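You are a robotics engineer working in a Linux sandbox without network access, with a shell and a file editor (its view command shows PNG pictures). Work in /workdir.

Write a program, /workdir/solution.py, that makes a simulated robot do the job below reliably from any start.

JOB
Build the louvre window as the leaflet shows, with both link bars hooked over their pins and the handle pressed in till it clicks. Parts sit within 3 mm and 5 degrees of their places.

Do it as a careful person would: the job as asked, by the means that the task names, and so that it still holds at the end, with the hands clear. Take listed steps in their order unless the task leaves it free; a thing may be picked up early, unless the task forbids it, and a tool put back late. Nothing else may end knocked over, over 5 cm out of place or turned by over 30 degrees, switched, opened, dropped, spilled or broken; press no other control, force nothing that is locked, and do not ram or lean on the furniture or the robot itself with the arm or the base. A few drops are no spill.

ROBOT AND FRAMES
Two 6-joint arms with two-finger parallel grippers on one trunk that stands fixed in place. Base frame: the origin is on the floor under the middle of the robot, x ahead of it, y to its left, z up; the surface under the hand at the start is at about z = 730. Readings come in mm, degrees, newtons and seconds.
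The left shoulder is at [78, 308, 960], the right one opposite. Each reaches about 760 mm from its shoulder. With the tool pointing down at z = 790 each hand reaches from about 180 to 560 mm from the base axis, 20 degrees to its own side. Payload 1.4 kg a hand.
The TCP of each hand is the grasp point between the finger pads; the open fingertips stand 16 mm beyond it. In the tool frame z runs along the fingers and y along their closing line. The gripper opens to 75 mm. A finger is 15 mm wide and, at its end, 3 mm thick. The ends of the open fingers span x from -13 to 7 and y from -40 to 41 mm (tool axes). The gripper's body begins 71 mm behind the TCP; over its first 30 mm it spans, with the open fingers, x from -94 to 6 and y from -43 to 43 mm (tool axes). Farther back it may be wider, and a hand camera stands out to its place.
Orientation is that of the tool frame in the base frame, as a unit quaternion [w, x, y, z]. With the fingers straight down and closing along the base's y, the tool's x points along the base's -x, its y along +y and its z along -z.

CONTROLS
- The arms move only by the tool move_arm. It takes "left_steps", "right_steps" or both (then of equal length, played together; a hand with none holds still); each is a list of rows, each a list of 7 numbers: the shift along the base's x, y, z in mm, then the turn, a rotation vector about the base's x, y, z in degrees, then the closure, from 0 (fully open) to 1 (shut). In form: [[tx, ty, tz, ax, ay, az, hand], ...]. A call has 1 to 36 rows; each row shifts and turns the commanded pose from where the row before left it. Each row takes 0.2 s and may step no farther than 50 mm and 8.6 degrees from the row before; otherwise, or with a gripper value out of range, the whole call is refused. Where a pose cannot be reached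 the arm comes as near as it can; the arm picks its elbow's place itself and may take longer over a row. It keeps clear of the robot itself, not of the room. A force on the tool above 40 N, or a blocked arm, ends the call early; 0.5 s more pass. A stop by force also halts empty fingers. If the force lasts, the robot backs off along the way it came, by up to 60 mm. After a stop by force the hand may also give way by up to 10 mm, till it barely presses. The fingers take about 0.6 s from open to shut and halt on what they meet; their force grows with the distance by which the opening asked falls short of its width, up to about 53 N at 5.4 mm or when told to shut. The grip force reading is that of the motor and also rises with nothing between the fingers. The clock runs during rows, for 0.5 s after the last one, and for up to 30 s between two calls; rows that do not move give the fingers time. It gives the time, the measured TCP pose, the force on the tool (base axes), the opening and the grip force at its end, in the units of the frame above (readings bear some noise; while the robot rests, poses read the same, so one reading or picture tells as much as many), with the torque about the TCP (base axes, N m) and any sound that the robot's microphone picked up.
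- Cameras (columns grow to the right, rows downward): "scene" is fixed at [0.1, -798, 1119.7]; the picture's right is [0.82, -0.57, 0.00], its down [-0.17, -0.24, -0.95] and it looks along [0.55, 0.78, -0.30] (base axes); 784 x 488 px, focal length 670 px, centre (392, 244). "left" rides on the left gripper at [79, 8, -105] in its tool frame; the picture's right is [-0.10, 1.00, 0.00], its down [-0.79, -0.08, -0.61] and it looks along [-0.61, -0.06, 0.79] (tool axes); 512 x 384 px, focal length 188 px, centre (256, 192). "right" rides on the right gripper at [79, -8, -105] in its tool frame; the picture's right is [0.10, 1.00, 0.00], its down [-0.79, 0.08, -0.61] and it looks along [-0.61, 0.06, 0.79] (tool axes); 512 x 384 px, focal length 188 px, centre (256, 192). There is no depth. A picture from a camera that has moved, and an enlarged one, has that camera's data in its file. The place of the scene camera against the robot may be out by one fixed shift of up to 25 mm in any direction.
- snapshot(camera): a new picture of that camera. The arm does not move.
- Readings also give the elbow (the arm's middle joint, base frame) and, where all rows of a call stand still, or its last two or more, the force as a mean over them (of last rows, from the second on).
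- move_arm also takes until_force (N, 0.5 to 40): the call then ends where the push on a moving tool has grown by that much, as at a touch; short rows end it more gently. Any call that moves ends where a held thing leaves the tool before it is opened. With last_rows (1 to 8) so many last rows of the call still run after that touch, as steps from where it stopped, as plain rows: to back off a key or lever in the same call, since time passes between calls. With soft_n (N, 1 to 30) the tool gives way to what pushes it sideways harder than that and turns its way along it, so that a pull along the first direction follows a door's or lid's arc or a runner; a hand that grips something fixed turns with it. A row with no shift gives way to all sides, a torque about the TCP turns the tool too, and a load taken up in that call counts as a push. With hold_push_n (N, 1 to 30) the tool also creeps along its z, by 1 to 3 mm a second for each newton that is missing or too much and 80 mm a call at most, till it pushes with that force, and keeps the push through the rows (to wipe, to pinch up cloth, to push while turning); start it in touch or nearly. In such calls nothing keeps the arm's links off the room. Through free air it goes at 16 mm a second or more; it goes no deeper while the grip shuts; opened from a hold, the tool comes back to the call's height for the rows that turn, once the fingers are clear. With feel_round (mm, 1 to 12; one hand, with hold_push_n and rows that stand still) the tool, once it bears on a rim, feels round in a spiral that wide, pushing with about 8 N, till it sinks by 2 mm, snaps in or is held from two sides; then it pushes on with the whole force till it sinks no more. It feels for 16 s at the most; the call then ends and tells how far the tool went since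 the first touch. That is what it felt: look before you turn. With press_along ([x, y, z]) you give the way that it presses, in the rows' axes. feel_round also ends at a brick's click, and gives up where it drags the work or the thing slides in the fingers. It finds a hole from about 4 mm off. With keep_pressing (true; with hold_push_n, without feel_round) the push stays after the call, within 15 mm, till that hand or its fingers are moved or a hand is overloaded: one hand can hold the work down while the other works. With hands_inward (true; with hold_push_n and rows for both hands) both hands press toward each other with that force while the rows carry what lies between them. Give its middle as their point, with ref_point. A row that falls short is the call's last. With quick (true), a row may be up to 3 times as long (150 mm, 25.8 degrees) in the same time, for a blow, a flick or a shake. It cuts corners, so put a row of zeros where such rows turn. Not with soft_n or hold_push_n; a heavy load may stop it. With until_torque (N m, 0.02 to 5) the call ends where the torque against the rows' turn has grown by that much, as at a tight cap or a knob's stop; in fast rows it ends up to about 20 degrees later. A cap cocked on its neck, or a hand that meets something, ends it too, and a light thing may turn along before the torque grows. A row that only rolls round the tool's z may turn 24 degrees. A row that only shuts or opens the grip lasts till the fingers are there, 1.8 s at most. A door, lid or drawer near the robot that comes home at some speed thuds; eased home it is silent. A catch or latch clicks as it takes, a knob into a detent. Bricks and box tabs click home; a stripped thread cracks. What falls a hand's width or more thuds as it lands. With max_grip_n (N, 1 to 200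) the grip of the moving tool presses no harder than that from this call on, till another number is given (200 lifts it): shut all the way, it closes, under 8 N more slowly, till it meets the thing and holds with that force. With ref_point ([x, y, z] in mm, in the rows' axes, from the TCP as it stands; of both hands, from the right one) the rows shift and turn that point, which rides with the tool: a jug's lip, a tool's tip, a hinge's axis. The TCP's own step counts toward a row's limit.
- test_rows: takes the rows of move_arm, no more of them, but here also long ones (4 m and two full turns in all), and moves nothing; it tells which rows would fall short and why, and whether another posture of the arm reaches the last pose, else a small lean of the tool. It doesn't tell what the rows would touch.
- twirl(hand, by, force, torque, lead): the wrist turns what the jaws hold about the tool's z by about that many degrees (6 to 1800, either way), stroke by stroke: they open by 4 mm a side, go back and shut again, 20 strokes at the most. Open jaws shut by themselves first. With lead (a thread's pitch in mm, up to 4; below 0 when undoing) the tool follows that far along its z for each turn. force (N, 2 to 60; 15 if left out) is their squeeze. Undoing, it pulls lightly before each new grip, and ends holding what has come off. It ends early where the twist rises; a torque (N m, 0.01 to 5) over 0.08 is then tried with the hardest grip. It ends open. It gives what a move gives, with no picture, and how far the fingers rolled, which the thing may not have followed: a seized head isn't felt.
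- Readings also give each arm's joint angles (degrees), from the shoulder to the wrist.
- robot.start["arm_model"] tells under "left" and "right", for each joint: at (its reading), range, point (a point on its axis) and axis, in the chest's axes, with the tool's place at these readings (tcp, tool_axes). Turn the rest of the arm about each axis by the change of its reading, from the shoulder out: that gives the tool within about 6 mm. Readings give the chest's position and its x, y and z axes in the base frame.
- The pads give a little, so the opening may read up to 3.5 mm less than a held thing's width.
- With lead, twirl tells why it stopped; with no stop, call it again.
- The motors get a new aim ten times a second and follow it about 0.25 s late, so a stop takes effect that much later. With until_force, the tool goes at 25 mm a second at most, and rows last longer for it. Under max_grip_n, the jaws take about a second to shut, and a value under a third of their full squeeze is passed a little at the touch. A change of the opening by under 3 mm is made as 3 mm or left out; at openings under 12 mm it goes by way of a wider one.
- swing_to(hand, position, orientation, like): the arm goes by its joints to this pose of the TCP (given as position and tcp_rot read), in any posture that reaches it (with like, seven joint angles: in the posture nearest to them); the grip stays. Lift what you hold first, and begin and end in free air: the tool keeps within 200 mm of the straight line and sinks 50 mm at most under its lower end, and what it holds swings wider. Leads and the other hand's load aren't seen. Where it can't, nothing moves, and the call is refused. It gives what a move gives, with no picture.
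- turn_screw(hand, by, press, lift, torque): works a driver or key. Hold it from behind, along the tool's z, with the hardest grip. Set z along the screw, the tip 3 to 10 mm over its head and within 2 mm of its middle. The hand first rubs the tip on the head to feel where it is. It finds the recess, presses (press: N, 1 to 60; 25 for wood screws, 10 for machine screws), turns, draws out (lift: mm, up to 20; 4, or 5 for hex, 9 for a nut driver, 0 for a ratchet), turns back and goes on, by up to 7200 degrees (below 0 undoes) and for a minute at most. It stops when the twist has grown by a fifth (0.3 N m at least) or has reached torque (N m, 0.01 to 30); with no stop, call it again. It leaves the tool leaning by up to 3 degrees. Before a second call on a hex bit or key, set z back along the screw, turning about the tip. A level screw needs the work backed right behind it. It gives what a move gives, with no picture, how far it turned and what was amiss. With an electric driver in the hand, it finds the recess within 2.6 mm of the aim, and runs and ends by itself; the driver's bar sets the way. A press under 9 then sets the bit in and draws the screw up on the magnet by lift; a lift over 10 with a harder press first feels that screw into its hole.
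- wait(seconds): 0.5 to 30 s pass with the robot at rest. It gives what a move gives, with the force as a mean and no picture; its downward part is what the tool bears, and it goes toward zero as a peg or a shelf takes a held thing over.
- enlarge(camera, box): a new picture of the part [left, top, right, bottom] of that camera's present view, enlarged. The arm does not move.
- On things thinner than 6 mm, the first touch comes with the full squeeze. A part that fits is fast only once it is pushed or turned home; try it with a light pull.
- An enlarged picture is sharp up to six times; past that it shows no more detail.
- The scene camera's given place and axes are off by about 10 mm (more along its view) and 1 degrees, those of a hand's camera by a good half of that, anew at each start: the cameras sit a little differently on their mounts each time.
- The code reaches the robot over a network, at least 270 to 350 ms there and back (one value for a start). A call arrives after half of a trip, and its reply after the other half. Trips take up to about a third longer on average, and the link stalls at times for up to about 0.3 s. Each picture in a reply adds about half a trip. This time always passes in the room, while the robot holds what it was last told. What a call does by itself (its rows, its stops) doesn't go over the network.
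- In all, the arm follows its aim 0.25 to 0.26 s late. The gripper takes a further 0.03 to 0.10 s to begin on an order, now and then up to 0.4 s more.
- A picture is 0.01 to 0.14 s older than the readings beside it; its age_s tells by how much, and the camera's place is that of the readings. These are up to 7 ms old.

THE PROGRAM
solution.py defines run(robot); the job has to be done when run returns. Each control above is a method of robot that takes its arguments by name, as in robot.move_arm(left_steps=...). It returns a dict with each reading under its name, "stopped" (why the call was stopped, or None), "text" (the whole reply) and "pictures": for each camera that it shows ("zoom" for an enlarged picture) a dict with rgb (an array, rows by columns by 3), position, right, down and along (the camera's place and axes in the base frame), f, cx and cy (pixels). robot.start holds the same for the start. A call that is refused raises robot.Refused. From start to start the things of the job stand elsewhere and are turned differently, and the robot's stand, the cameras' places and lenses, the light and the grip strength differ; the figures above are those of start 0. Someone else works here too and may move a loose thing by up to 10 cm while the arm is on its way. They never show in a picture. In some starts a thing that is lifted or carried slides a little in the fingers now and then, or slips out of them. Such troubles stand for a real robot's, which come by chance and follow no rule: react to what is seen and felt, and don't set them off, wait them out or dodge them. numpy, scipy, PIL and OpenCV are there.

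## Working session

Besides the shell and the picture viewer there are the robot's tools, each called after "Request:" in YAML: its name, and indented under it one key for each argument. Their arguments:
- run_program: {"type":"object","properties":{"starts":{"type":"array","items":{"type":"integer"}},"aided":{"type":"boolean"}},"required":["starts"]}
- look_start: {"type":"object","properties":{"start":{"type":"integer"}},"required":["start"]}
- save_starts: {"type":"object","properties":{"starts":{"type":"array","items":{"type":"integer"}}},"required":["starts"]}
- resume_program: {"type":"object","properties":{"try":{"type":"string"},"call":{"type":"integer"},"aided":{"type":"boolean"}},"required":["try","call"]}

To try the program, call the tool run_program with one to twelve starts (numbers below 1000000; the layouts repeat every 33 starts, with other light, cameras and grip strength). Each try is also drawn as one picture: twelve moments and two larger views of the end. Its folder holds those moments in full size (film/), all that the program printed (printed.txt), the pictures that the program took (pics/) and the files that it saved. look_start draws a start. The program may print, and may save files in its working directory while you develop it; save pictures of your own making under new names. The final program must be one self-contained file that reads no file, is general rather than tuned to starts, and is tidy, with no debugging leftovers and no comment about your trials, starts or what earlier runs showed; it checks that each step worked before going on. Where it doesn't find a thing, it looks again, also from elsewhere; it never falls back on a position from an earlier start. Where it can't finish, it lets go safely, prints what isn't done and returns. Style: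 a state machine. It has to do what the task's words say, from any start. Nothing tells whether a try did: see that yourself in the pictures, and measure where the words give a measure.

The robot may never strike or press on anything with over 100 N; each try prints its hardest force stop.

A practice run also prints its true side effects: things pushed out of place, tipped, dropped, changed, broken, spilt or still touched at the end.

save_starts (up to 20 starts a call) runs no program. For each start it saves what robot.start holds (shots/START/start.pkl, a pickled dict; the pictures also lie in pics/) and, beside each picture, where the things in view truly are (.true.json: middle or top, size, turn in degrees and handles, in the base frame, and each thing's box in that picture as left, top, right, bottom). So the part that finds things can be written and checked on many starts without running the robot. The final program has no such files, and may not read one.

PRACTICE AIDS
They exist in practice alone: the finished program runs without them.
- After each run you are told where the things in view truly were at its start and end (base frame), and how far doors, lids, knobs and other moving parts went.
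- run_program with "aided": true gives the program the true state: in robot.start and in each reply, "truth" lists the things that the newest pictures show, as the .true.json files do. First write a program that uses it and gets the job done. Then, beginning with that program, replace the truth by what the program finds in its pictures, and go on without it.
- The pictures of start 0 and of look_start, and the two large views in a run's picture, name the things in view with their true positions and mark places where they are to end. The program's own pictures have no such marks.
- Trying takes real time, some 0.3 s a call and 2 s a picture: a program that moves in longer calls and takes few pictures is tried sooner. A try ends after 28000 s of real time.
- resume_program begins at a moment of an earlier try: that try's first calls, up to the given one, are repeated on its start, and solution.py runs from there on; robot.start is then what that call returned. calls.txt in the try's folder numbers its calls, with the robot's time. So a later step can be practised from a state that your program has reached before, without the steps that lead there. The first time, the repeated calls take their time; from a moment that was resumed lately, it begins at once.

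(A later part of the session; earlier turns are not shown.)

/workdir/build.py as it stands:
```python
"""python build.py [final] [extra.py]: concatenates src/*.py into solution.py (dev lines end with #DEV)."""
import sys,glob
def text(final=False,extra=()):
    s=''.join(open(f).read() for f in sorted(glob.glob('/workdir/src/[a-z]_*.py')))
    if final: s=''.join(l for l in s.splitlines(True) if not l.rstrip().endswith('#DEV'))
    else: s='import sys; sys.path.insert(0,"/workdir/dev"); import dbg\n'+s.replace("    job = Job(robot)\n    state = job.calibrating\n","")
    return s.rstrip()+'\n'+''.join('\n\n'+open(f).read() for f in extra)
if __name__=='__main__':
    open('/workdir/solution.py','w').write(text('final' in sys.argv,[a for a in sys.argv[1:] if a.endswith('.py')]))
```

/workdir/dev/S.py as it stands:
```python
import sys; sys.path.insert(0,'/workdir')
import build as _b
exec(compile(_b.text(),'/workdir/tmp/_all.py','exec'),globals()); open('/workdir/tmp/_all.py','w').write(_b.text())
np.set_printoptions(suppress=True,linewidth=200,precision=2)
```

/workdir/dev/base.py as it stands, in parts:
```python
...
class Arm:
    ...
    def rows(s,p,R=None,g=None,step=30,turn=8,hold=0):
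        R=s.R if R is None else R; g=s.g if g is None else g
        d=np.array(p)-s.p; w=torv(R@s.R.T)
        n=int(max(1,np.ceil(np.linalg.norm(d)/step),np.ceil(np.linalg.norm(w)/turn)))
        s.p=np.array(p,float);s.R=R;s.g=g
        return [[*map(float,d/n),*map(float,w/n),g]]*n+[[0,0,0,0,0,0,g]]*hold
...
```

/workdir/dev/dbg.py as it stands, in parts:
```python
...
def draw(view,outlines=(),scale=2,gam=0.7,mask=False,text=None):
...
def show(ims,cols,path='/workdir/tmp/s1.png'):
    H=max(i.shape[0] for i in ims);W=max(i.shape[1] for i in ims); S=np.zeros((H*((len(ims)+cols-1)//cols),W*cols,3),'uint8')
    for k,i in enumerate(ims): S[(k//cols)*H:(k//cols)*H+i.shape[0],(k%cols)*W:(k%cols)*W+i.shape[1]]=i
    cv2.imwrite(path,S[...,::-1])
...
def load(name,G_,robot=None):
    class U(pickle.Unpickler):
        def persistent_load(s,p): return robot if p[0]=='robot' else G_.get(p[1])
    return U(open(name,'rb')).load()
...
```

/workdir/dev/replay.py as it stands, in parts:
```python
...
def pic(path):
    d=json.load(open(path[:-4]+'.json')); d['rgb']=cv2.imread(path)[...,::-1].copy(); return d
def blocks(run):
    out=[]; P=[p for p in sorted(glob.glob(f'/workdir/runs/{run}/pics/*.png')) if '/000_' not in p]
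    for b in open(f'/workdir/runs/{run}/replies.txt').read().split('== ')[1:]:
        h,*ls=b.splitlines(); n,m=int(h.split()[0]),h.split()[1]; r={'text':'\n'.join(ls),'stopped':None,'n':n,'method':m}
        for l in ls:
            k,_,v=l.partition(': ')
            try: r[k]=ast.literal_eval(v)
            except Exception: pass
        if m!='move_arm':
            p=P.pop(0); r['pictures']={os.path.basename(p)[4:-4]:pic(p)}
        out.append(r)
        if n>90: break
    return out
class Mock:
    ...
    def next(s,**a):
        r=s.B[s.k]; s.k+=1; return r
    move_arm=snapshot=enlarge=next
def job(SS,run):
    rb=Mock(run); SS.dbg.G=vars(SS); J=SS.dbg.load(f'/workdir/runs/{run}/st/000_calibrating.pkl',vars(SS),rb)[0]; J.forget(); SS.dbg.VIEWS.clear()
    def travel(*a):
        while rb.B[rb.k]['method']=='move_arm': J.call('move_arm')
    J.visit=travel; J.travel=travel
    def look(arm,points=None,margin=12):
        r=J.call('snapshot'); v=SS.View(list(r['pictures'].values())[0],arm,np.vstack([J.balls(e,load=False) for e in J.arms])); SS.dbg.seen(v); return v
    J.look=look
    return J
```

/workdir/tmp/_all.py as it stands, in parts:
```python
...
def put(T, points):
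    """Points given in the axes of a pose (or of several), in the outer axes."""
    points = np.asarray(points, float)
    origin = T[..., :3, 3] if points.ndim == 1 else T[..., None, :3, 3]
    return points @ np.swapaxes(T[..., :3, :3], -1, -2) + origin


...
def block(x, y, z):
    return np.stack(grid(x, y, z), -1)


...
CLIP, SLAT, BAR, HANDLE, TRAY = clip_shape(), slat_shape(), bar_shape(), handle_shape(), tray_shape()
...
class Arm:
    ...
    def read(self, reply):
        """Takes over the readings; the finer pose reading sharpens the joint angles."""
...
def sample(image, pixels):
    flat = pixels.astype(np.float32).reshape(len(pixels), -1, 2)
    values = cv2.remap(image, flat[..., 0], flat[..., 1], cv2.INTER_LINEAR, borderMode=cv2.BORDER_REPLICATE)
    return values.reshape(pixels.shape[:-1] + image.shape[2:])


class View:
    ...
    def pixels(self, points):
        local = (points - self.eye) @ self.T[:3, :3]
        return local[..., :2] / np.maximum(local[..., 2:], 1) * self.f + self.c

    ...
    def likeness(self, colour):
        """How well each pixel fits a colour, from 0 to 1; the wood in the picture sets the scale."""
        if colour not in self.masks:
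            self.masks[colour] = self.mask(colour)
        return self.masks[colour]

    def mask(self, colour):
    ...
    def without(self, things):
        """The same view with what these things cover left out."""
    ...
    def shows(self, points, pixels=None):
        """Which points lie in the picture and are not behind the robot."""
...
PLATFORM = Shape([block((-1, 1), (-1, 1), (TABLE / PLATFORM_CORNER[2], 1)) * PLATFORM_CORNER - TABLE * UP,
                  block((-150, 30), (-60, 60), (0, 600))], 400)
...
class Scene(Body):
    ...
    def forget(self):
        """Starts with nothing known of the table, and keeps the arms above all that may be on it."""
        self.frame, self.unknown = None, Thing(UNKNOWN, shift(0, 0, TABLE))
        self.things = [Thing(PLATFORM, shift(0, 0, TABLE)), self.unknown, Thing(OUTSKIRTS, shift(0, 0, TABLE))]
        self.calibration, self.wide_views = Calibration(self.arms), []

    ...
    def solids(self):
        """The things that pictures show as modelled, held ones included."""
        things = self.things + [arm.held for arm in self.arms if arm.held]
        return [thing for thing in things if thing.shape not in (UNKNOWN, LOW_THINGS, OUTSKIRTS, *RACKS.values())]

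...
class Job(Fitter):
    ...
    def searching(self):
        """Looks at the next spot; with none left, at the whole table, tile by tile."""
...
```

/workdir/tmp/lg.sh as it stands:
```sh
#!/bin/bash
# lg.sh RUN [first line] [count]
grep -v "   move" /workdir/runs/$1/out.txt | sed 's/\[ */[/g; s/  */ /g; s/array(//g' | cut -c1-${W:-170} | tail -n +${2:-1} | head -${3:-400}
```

View /workdir/tmp/s1.png

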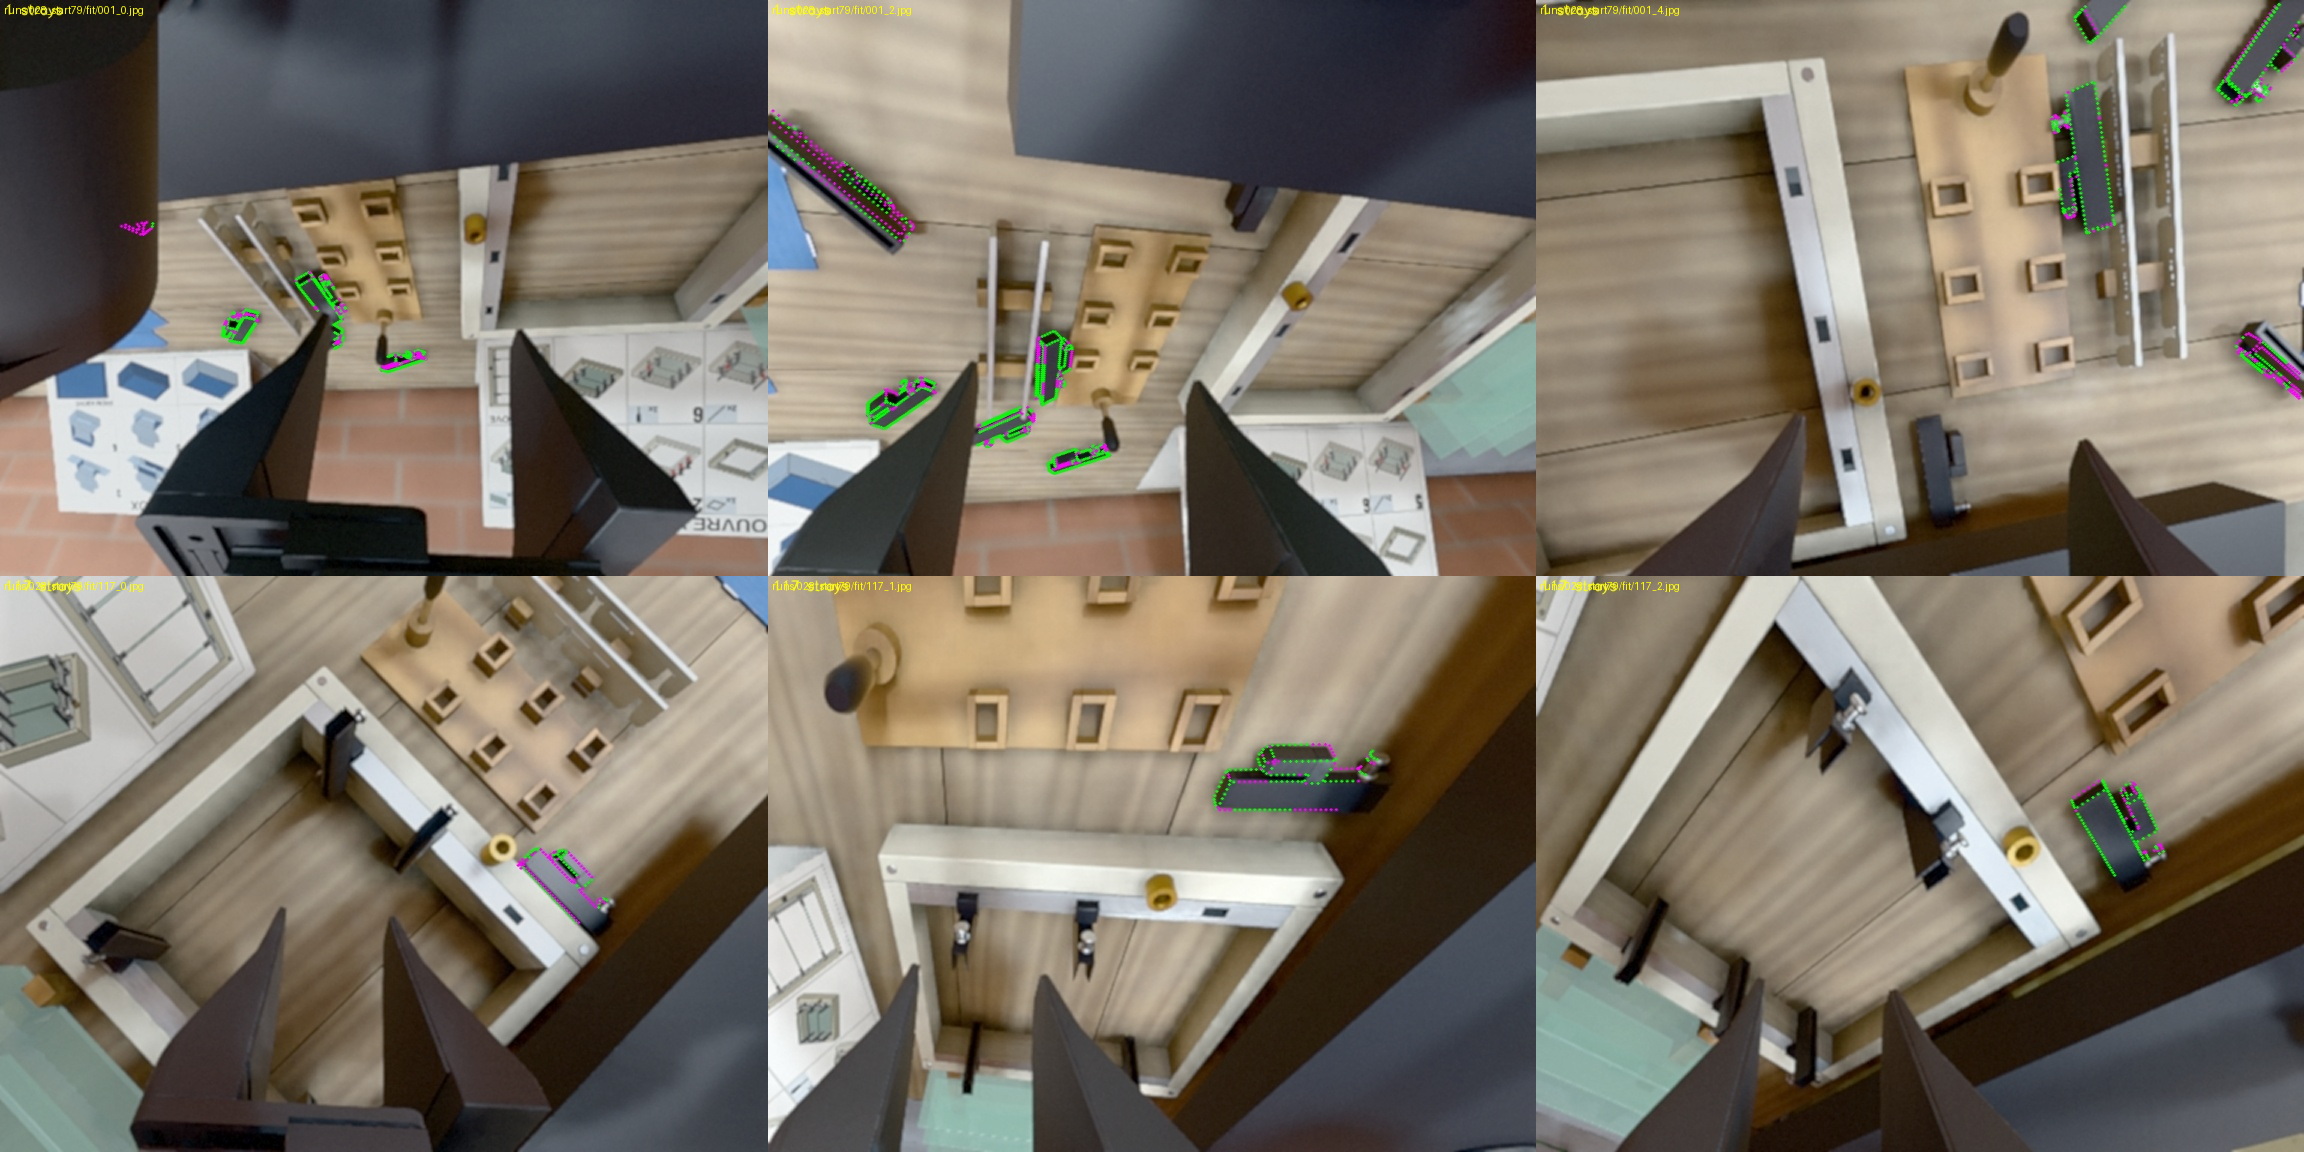

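```bash
cd /workdir; python - <<'E'
s=open('dev/replay.py').read()
s=s.replace("r['pictures']={os.path.basename(p)[4:-4]:pic(p)}","r['pic']=p").replace("        if n>90: break\n","")
s=s.replace("P=[p for p in sorted(glob.glob(f'/workdir/runs/{run}/pics/*.png'))","P=[p for p in sorted(glob.glob(f'/workdir/runs/{run}/pics/*.png'),key=lambda p:int(os.path.basename(p).split('_')[0]))")
s=s.replace("r=s.B[s.k]; s.k+=1; return r","r=dict(s.B[s.k]); s.k+=1\n        if 'pic' in r: r['pictures']={os.path.basename(r['pic']).split('_')[1][:-4]:pic(r['pic'])}\n        return r")
s=s.replace("def job(SS,run):","def job(SS,run,st='000_calibrating'):")
s=s.replace("J=SS.dbg.load(f'/workdir/runs/{run}/st/000_calibrating.pkl',vars(SS),rb)[0]; J.forget();","J,_,rb.k=SS.dbg.load(f'/workdir/runs/{run}/st/{st}.pkl',vars(SS),rb); rb.k or J.forget();")
open('dev/replay.py','w').write(s)
E
cat > tmp/t1.py <<'E'
import sys,glob; sys.path.insert(0,'dev'); sys.path.insert(0,'tmp')
from S import *
import S as SS, replay
ims=[]
for st in ('327_searching','333_searching'):
    J=replay.job(SS,'028_start79',st); print(J.spots[:1]); J.searching()
    V=list(dbg.VIEWS); c=np.array([197,-243,738.])
    for v in V:
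        known=[t for t in J.solids() if t.shape.colour in('dark','pale') or t.shape is PLATFORM]
        w=v.without(known); im=dbg.draw(w,[],1,mask=True); p=v.pixels(c).round().astype(int); cv2.circle(im,tuple(map(int,p)),30,(0,255,0),1); ims.append(im)
    for v in V: ims.append(np.dstack([(v.likeness('dark')*255).astype('uint8')]*3))
dbg.show(ims,3)
E
python tmp/t1.py
```

```text
[]
[(array([ 330., -150.]), 170)]
```

View /workdir/tmp/s1.png

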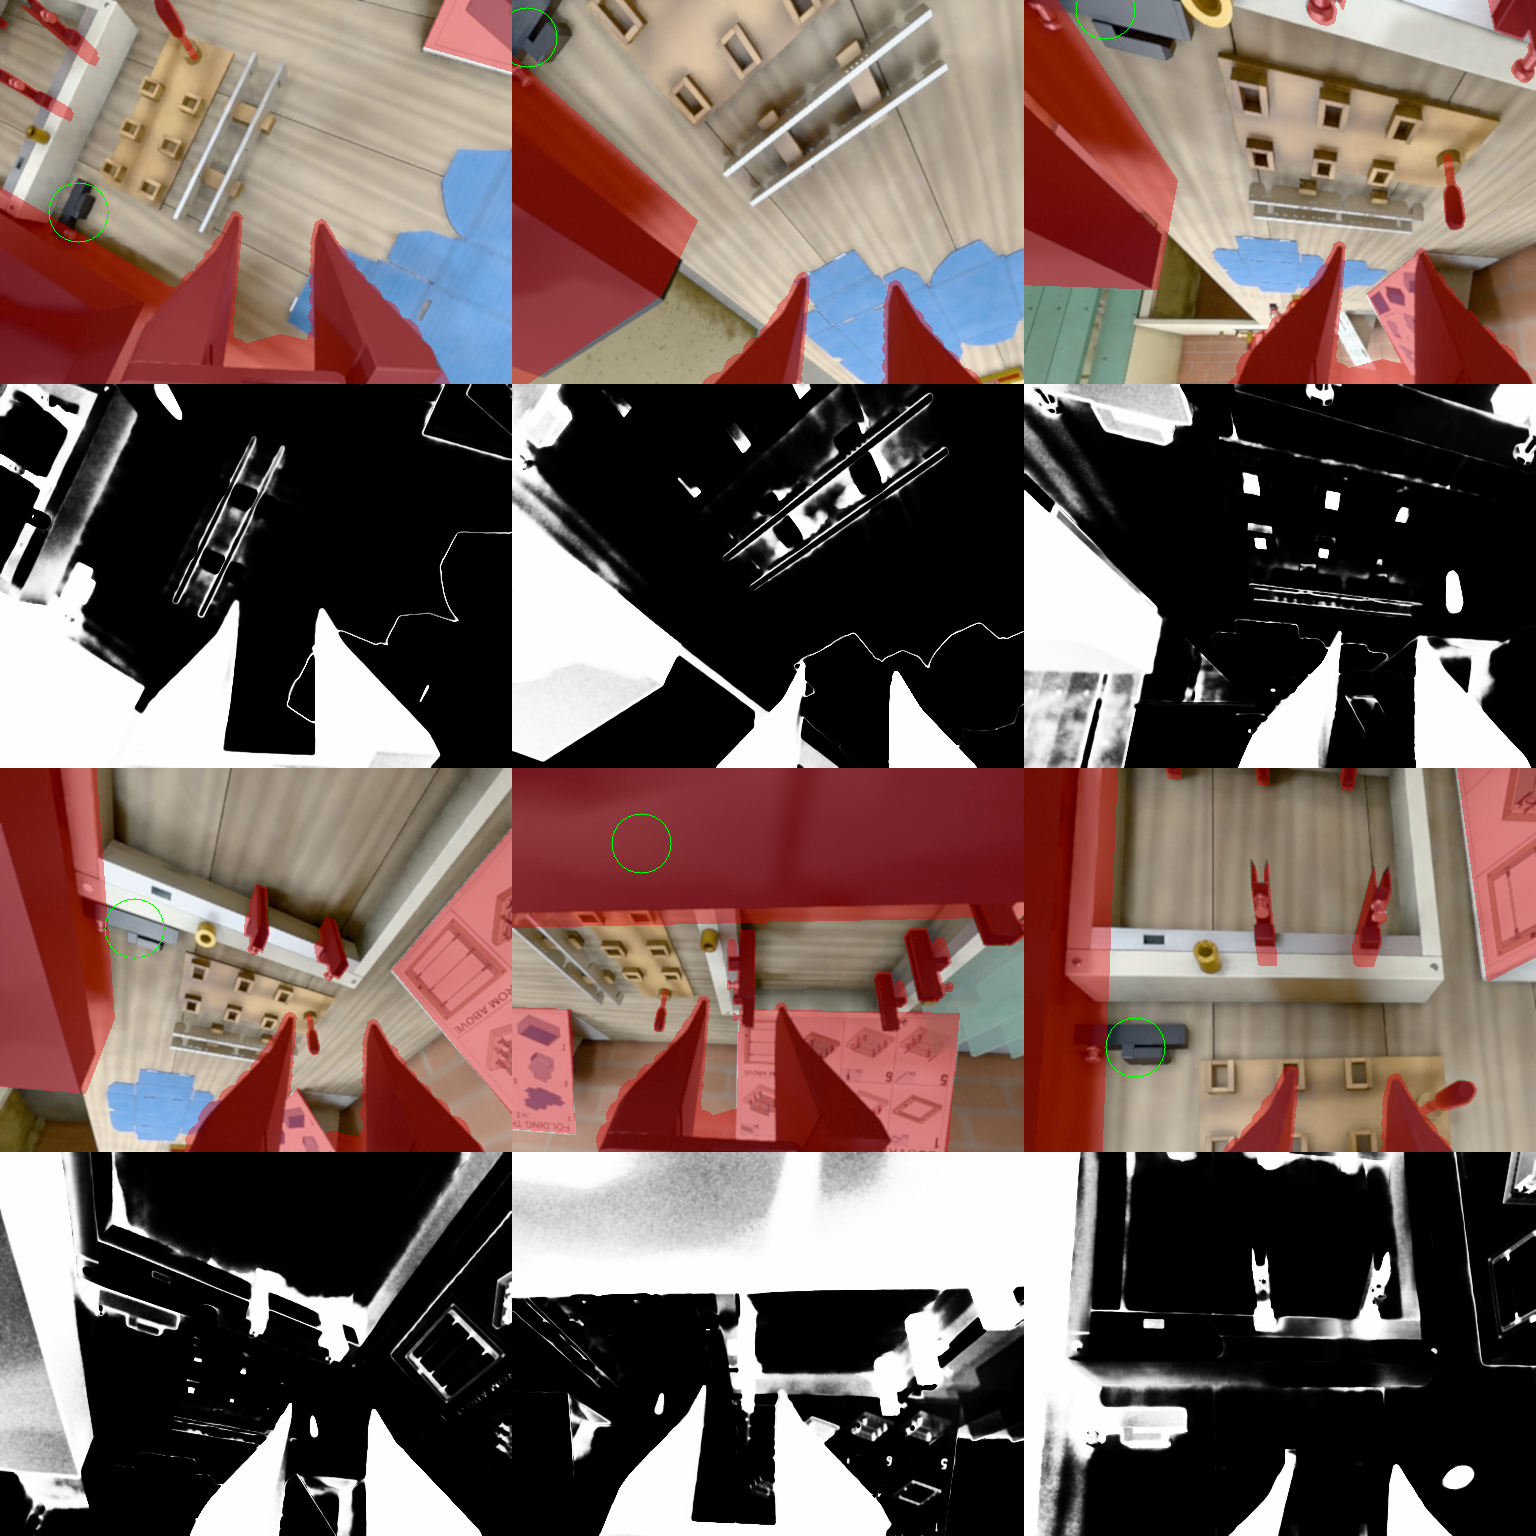

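```bash
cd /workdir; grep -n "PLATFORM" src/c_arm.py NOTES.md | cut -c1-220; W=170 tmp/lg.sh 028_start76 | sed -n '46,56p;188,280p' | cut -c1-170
```

```text
src/c_arm.py:9:PLATFORM_CORNER = np.array([169.0, 425.0, 861.0])
src/c_arm.py:181:        room = ((np.abs(palm) - PLATFORM_CORNER).max(-1) - PALM_BALLS[:, 3]).min(-1)
[250] stray [554.1 -268.7 739. ] 0.82 0.59 2197 [0.1 1. -0. ]
[250] stray [457.1 -188.3 779. ] 0.86 0.59 1284 [-0.4 0. -0.9]
[250] stray [466.2 -131.8 772.3] 0.68 0.49 384 [0.4 -0.6 -0.7]
[250] stray [488.4 30.3 770.9] 0.59 0.51 320 [0.8 0.6 0.1]
[250] FIT 1 strays
[250] STATE choosing call 36 step 0
[276] picks [('left', [457., -188., 779.]), 150, 45), ('left', [466., -132., 772.]), 143, 82), ('right', [479., -453., 737.]), 152, 0), ('right', [623., -355., 737.]), 21
[276] STATE picking call 36 step 0
[303] FIT 2 part [86.] 0.86 317 [-0.7 -1.4 2.1 0. 0.3 -0.3] | err [1.4 -0.9 1.2]
[314] closed right short 0.4 width 32.0 32.5 [2. 0.7 1.2 -0.3 -0.2 0.1]
[316] STATE routing call 43 step 0
[978] drags []
[978] STATE searching call 195 step 4
[1000] stray [259.8 -273.7 733.6] 0.58 0.66 599 [0.1 1. -0. ]
[1000] stray [270.9 -411. 737.7] 0.56 0.79 1159 [0.1 1. 0. ]
[1000] FIT 60 strays
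[1000] STATE choosing call 201 step 4
[1005] picks [('right', [271., -411., 738.]), 181, 0), ('right', [260., -274., 734.]), 362, 16)]
[1005] STATE picking call 201 step 4
[1015] FIT 61 part [85.] 0.85 405 [-0.8 -0.2 0.3 -0.6 -0.2 0. ] | err [1.1 -0.2 0.1]
[1023] closed right short -0.2 width 32.9 32.5 [-0.1 0.6 -0.2 0.2 0.1 0.2]
[1026] STATE routing call 208 step 4
[1026] routing right inf
[1026] STATE passing call 208 step 4
[1041] FIT 62 part [75.] 0.75 257 [-1.4 1.3 0.2 -2.4 1.4 2.2] | err [-1.6 0.7 0.8]
[1052] closed left short 1.2 width 11.3 12.0 [0. 0.6 1.3 0. -0.1 0.1]
[1057] STATE routing call 215 step 4
[1057] routing left 33.04663320407
[1057] STATE lining_up call 215 step 4
[1069] FIT 63 frame left 0.80 1314 [1.6 -3. -1.4 0.5 0.4 0. ] 
[1077] FIT 64 frame right 0.78 3052 [2.4 0.1 -0.3 -0. -0.1 0.4] 
[1083] FIT 65 part [83.] 0.83 707 [-1.4 0.1 1.1 -0.2 -0.6 -0. ] | in frame [101.3 -1.9 106.4] true [102.1 -0.8 106. ] tilt 1 yaw 0.0
[1084] FIT 66 gauge 0.84 719 [-1.2 -0.1 1.2 -0. -0.5 0.1] | in frame [101.6 -2.1 106.5] true [102.1 -0.8 106. ] tilt 1 yaw 0.0
[1106] FIT 67 frame left 0.80 1311 [0. 0.2 0.2 -0.1 0. 0. ] 
[1114] FIT 68 frame right 0.78 2971 [-0.7 4.2 5.2 -0.7 -0.5 0.2] 
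[1120] FIT 69 part [84.] 0.84 704 [-0. 0. -0.2 -0. -0. 0.1] | in frame [106.8 -0.4 82.9] true [107.9 1. 82. ] tilt 1 yaw 0.0
[1121] FIT 70 gauge 0.85 708 [0.1 -0.1 -0.3 0.2 -0. 0.3] | in frame [106.9 -0.4 82.8] true [107.9 1. 82. ] tilt 1 yaw 0.0
[1121] change [0.1 0.1 -0.1] now [0.3 -0.5 32.8]
[1121] STATE inserting call 228 step 4
[1138] peck 0 0 [-0.2 0.2 15. ] [-0.3 0.5 0.5]
[1147] pressed 7 0 [-0.3 -0. 1.3] [-2.6 3. -0.1]
[1151] STATE checking call 236 step 4
[1153] FIT 71 frame left 0.81 1327 [1.3 1.8 -0.1 -0.1 0. 0.1] 
[1159] FIT 72 frame right 0.78 2952 [-1.8 4.4 5.8 -0.7 -0.5 0. ] 
[1162] FIT 73 part [85.] 0.85 789 [-0.5 -0.1 1.2 0.1 -1.2 -0.2] | in frame [106.2 -0.1 51.2] true [106.9 0.9 50. ] tilt 1 yaw 0.0
[1163] FIT 74 gauge 0.86 797 [-0.5 0.1 0.8 0.1 -1.1 -0.2] | in frame [106.3 0. 50.8] true [106.9 0.9 50. ] tilt 1 yaw 0.0
[1163] seated a clip in the jamb with the bush 0.86 [-0.5 0. 0.8]
[1163] STATE choosing call 240 step 5
[1166] picks [('right', [260., -274., 734.]), 350, 16)]
[1172] drags [('left', [260., -274., 734.]), 440, [22.3, 29.2, -50. ])), ('right', [260., -274., 734.]), 389, [-3.5, -24.8, -50. ]))]
[1172] STATE picking call 240 step 5
[1185] FIT 75 part [39. 33. 26. 22.] 0.39 167 [-1.5 1.2 0.2 -1. 0.4 0. ] | err [-0.7 7.5 -4.2]
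[1185] SETBACK the clip is not where it was
[1185] STATE recovering call 242 step 5
[1185] STATE choosing call 242 step 5
[1189] picks [('right', [260., -274., 734.]), 357, 340)]
[1196] drags [('left', [260., -274., 734.]), 468, [21.3, 77.2, -50. ])), ('right', [260., -274., 734.]), 398, [-0.9, 4.1, -50. ]))]
[1196] STATE searching call 242 step 5
[1219] FIT 76 strays
[1219] STATE choosing call 248 step 5
[1219] picks []
[1219] drags []
[1219] STATE searching call 248 step 5
[1238] FIT 77 strays
[1238] STATE choosing call 254 step 5
[1238] picks []
[1238] drags []
[1238] STATE searching call 254 step 5
[1254] stray [260.2 -278.7 736.5] 0.76 0.82 1248 [0.1 1. -0. ]
[1254] stray [260. -10.7 748. ] 0.54 0.41 315 [1. 0.3 -0. ]
[1254] FIT 78 strays
[1254] STATE choosing call 260 step 5
[1257] picks [('right', [260., -279., 736.]), 298, 0)]
[1257] STATE picking call 260 step 5
[1268] FIT 79 part [38. 31. 23. 19.] 0.38 168 [-2.4 5. 0. 0.7 0.9 2.1] | err [-1.2 6.3 -1.5]
[1268] SETBACK the clip is not where it was
[1268] STATE recovering call 262 step 5
[1268] STATE choosing call 262 step 5
[1270] picks [('right', [260., -279., 736.]), 319, 340)]
[1270] STATE searching call 262 step 5
[1291] FIT 80 strays
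[1291] STATE choosing call 268 step 5
[1291] picks []
[1291] drags []
[1291] STATE searching call 268 step 5
[1314] FIT 81 strays
[1314] STATE choosing call 274 step 5
[1314] picks []
[1314] drags []
[1314] STATE searching call 274 step 5
[1335] FIT 82 strays
[1335] STATE choosing call 280 step 5
[1335] picks []
[1335] drags []
[1335] STATE searching call 280 step 5
[1356] stray [462. 4.4 744.2] 0.53 0.30 245 [0.8 0.6 -0. ]
[1356] FIT 83 strays
[1356] STATE choosing call 286 step 5
[1356] picks []
[1356] drags []
[1356] STATE searching call 286 step 5
[1381] stray [462.7 21.6 739.6] 0.50 0.28 250 [0.8 0.7 -0. ]
[1381] FIT 84 strays
[1381] STATE choosing call 292 step 5
```

```bash
cd /workdir; cat > tmp/t1.py <<'E'
import sys,glob; sys.path.insert(0,'dev'); sys.path.insert(0,'tmp')
from S import *
import S as SS, replay
ims=[]
for st in ('242_searching','262_searching'):
    J=replay.job(SS,'028_start76',st); print(J.spots[:1]); J.searching()
    V=list(dbg.VIEWS); c=np.array([259,-280,738.])
    for v in V:
        known=[t for t in J.solids() if t.shape.colour in('dark','pale') or t.shape is PLATFORM]
        w=v.without(known); im=dbg.draw(w,[],.7,mask=True); p=(v.pixels(c)*.7).round().astype(int); cv2.circle(im,tuple(map(int,p)),30,(0,255,0),1); ims.append(im)
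    ims.append(cv2.resize(cv2.imread('runs/028_start76/fit/%s_0.jpg'%('075' if st<'25' else '079'))[...,::-1],im.shape[1::-1]))
    for v in V: ims.append(cv2.resize(np.dstack([(v.likeness('dark')*255).astype('uint8')]*3),im.shape[1::-1]))
    ims.append(0*im)
dbg.show(ims,4)
E
python tmp/t1.py
```

```text
[(array([ 259.78, -273.68,  733.58]), np.float64(148.21890189541855))]
[(array([ 260.23, -278.69,  736.48]), np.float64(148.21890189541855))]
```

View /workdir/tmp/s1.png

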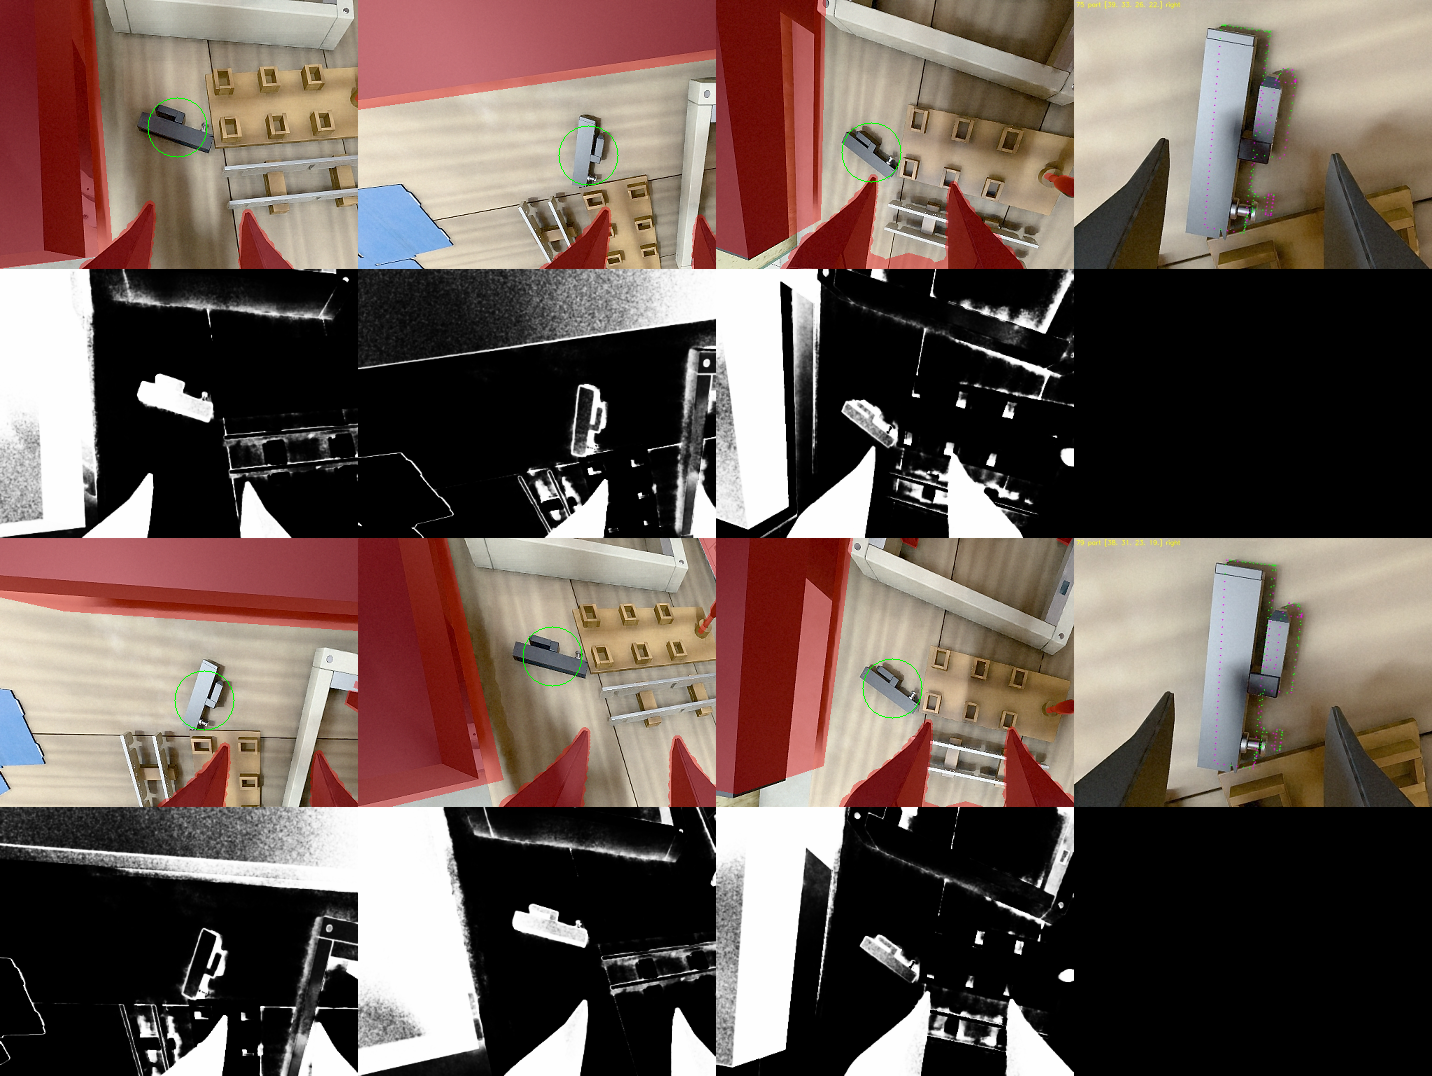

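```bash
cd /workdir; cat > tmp/col.py <<'E'
import sys,glob,re; sys.path.insert(0,'dev'); sys.path.insert(0,'tmp')
from S import *
import S as SS
dbg.G=vars(SS); rows=[]; blue=[]
pts=block((-12,-7,-2),[0],np.linspace(8,82,12))
for f in sorted(glob.glob('runs/02[678]_start*/fit/[0-9][0-9][0-9].pkl')):
    try: tag,views,item,before,frame=dbg.load(f,vars(SS))
    except Exception as e: continue
    if not tag.startswith('part') or item.shape is not CLIP: continue
    for v in views:
        red,green,b=np.moveaxis(cv2.GaussianBlur(v.image,(0,0),.8)+1,-1,0)
        wood=(red-b>.2*green)&(green>50); few=wood.sum()<500; wood|=few
        W=(red-b)/max(np.percentile((red-b)[wood],45),25); L=green/np.median(green[wood])
        p=put(item.T,pts); p=p[v.shows(p)]
        if len(p)<10: continue
        px=v.pixels(p); w,l,m=(np.median(sample(a.astype('f4'),px)) for a in (W,L,v.mask('dark')))
        g=np.median(sample(((b-red)/green).astype('f4'),px))
        rows.append((f[5:-4],w,l,m,g,wood.mean()))
        mail=(b>1.3*red)&(green>90)
        if mail.sum()>3000: blue.append((np.percentile(W[mail],80),np.median(L[mail]),np.percentile(((b-red)/green)[mail],20)))
A=np.array([r[1:] for r in rows]); print(len(A),np.percentile(A,[0,1,5,25,50,75,95,99,100],axis=0))
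for r in rows:
    if r[3]<.6: print(r[0],np.array(r[1:]))
print(np.percentile(blue,[0,5,50,95,100],axis=0))
E
python tmp/col.py
```

```text
645 [[-0.53  0.01  0.   -1.92  0.05]
 [-0.28  0.01  0.   -1.69  0.18]
 [-0.    0.02  0.27 -1.51  0.27]
 [ 0.19  0.13  1.   -1.18  0.42]
 [ 0.35  0.19  1.   -0.88  0.53]
 [ 0.45  0.26  1.   -0.41  0.63]
 [ 0.64  0.65  1.    0.03  0.74]
 [ 0.82  1.06  1.    0.18  0.8 ]
 [ 1.09  1.58  1.    1.42  0.85]]
026_start48/fit/006 [ 0.54  0.4   0.55 -0.97  0.43]
026_start48/fit/017 [ 0.78  0.37  0.11 -0.81  0.41]
026_start48/fit/020 [ 0.85  0.34  0.12 -0.96  0.39]
026_start48/fit/023 [ 0.78  0.41  0.04 -0.82  0.41]
026_start48/fit/026 [ 0.87  0.39  0.02 -0.89  0.43]
026_start48/fit/029 [ 0.76  0.39  0.09 -0.83  0.39]
026_start48/fit/032 [ 0.86  0.37  0.03 -0.97  0.39]
026_start48/fit/035 [ 0.97  0.5   0.   -0.86  0.48]
026_start53/fit/003 [ 0.48  0.72  0.53 -0.36  0.47]
026_start53/fit/025 [ 0.54  0.73  0.2  -0.54  0.68]
026_start53/fit/041 [ 0.53  0.6   0.42 -0.57  0.64]
026_start53/fit/109 [ 0.65  0.52  0.08 -1.25  0.55]
026_start56/fit/023 [ 0.47  0.95  0.38 -0.27  0.58]
026_start56/fit/024 [ 1.09  0.72  0.   -0.88  0.8 ]
026_start56/fit/026 [ 0.56  0.44  0.52 -0.41  0.4 ]
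026_start56/fit/029 [ 0.55  0.45  0.32 -0.96  0.47]
026_start56/fit/032 [ 0.56  0.45  0.33 -0.97  0.49]
026_start56/fit/035 [ 0.6   0.69  0.24 -0.3   0.57]
026_start56/fit/083 [ 0.22  0.83  0.51 -0.13  0.5 ]
026_start56/fit/101 [ 0.35  0.83  0.29 -0.34  0.7 ]
026_start56/fit/107 [ 0.83  1.05  0.   -0.43  0.53]
026_start56/fit/110 [ 0.71  1.14  0.02 -0.35  0.61]
026_start56/fit/113 [ 0.76  1.1   0.01 -0.43  0.55]
026_start56/fit/116 [ 0.71  1.04  0.02 -0.37  0.54]
026_start56/fit/119 [ 0.66  1.11  0.04 -0.36  0.52]
026_start56/fit/122 [ 0.74  1.06  0.01 -0.36  0.56]
026_start56/fit/125 [ 0.67  0.6   0.07 -0.38  0.59]
027_start100/fit/034 [ 0.51  0.81  0.48 -0.27  0.6 ]
027_start100/fit/038 [ 0.76  0.24  0.58 -0.92  0.66]
027_start100/fit/039 [ 0.33  0.55  0.28 -0.43  0.18]
027_start100/fit/053 [ 0.64  0.66  0.44 -0.38  0.49]
027_start59/fit/030 [ 0.62  0.47  0.27 -0.71  0.76]
027_start59/fit/044 [ 0.64  0.53  0.13 -0.6   0.77]
027_start82/fit/116 [ 0.66  0.44  0.32 -0.85  0.58]
027_start82/fit/120 [ 0.56  0.5   0.33 -0.77  0.64]
027_start82/fit/125 [ 0.5   0.5   0.59 -0.86  0.65]
027_start82/fit/130 [ 0.58  0.54  0.22 -0.75  0.68]
027_start86/fit/017 [ 0.59  0.54  0.17 -0.73  0.77]
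027_start86/fit/034 [ 0.64  0.59  0.09 -0.47  0.77]
027_start86/fit/037 [ 0.55  0.43  0.5  -0.57  0.43]
027_start86/fit/054 [ 0.73  0.54  0.03 -0.65  0.76]
028_start133/fit/029 [ 0.55  0.63  0.28 -0.76  0.68]
028_start133/fit/043 [ 0.52  0.42  0.54 -0.7   0.63]
028_start69/fit/002 [ 0.85  0.7   0.   -0.36  0.81]
028_start69/fit/007 [ 0.63  0.35  0.43 -1.51  0.73]
028_start69/fit/011 [ 0.64  0.32  0.57 -1.36  0.77]
028_start69/fit/015 [ 0.68  0.59  0.06 -0.94  0.8 ]
028_start69/fit/018 [ 0.53  0.39  0.35 -1.26  0.62]
028_start69/fit/019 [ 0.73  0.37  0.47 -0.99  0.58]
028_start69/fit/030 [ 0.77  0.85  0.01 -0.78  0.75]
028_start76/fit/003 [ 0.67  0.33  0.08 -0.94  0.27]
028_start76/fit/020 [-0.09  1.2   0.    0.04  0.48]
028_start76/fit/024 [-0.06  1.07  0.    0.03  0.42]
028_start76/fit/028 [-0.2   1.05  0.    0.07  0.44]
028_start76/fit/046 [-0.53  0.51  0.56  0.24  0.74]
028_start76/fit/075 [-0.49  0.68  0.56  0.15  0.48]
028_start79/fit/054 [-0.2   1.58  0.    0.1   0.39]
028_start79/fit/107 [ 0.75  0.33  0.26 -1.12  0.24]
[[-3.24  0.9   0.22]
 [-2.9   0.93  0.46]
 [-1.24  1.11  0.61]
 [-0.79  1.68  0.81]
 [-0.73  1.76  0.9 ]]
```

```bash
cd /workdir; cat > tmp/t1.py <<'E'
import sys,glob; sys.path.insert(0,'dev'); sys.path.insert(0,'tmp')
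from S import *
import S as SS, replay
ims=[]
for run,st in (('028_start76','242_searching'),('028_start79','327_searching')):
    J=replay.job(SS,run,st); J.find_strays=lambda *a:None; J.searching()
    for v in list(dbg.VIEWS):
        im=dbg.draw(v,[],1,gam=.45).copy()
        for z,c in ((730,(255,0,0)),(760,(255,255,0)),(790,(0,255,0)),(820,(0,255,255)),(858,(255,0,255))):
            P=block([165],np.linspace(-415,100,60),[z]); P=P[(P-v.eye)@v.T[:3,2]>20]
            for p in v.pixels(P): cv2.circle(im,tuple(int(a) for a in p),1,c,-1)
        ims.append(im)
dbg.show(ims,3)
E
python tmp/t1.py
```

```text
(no output)
```

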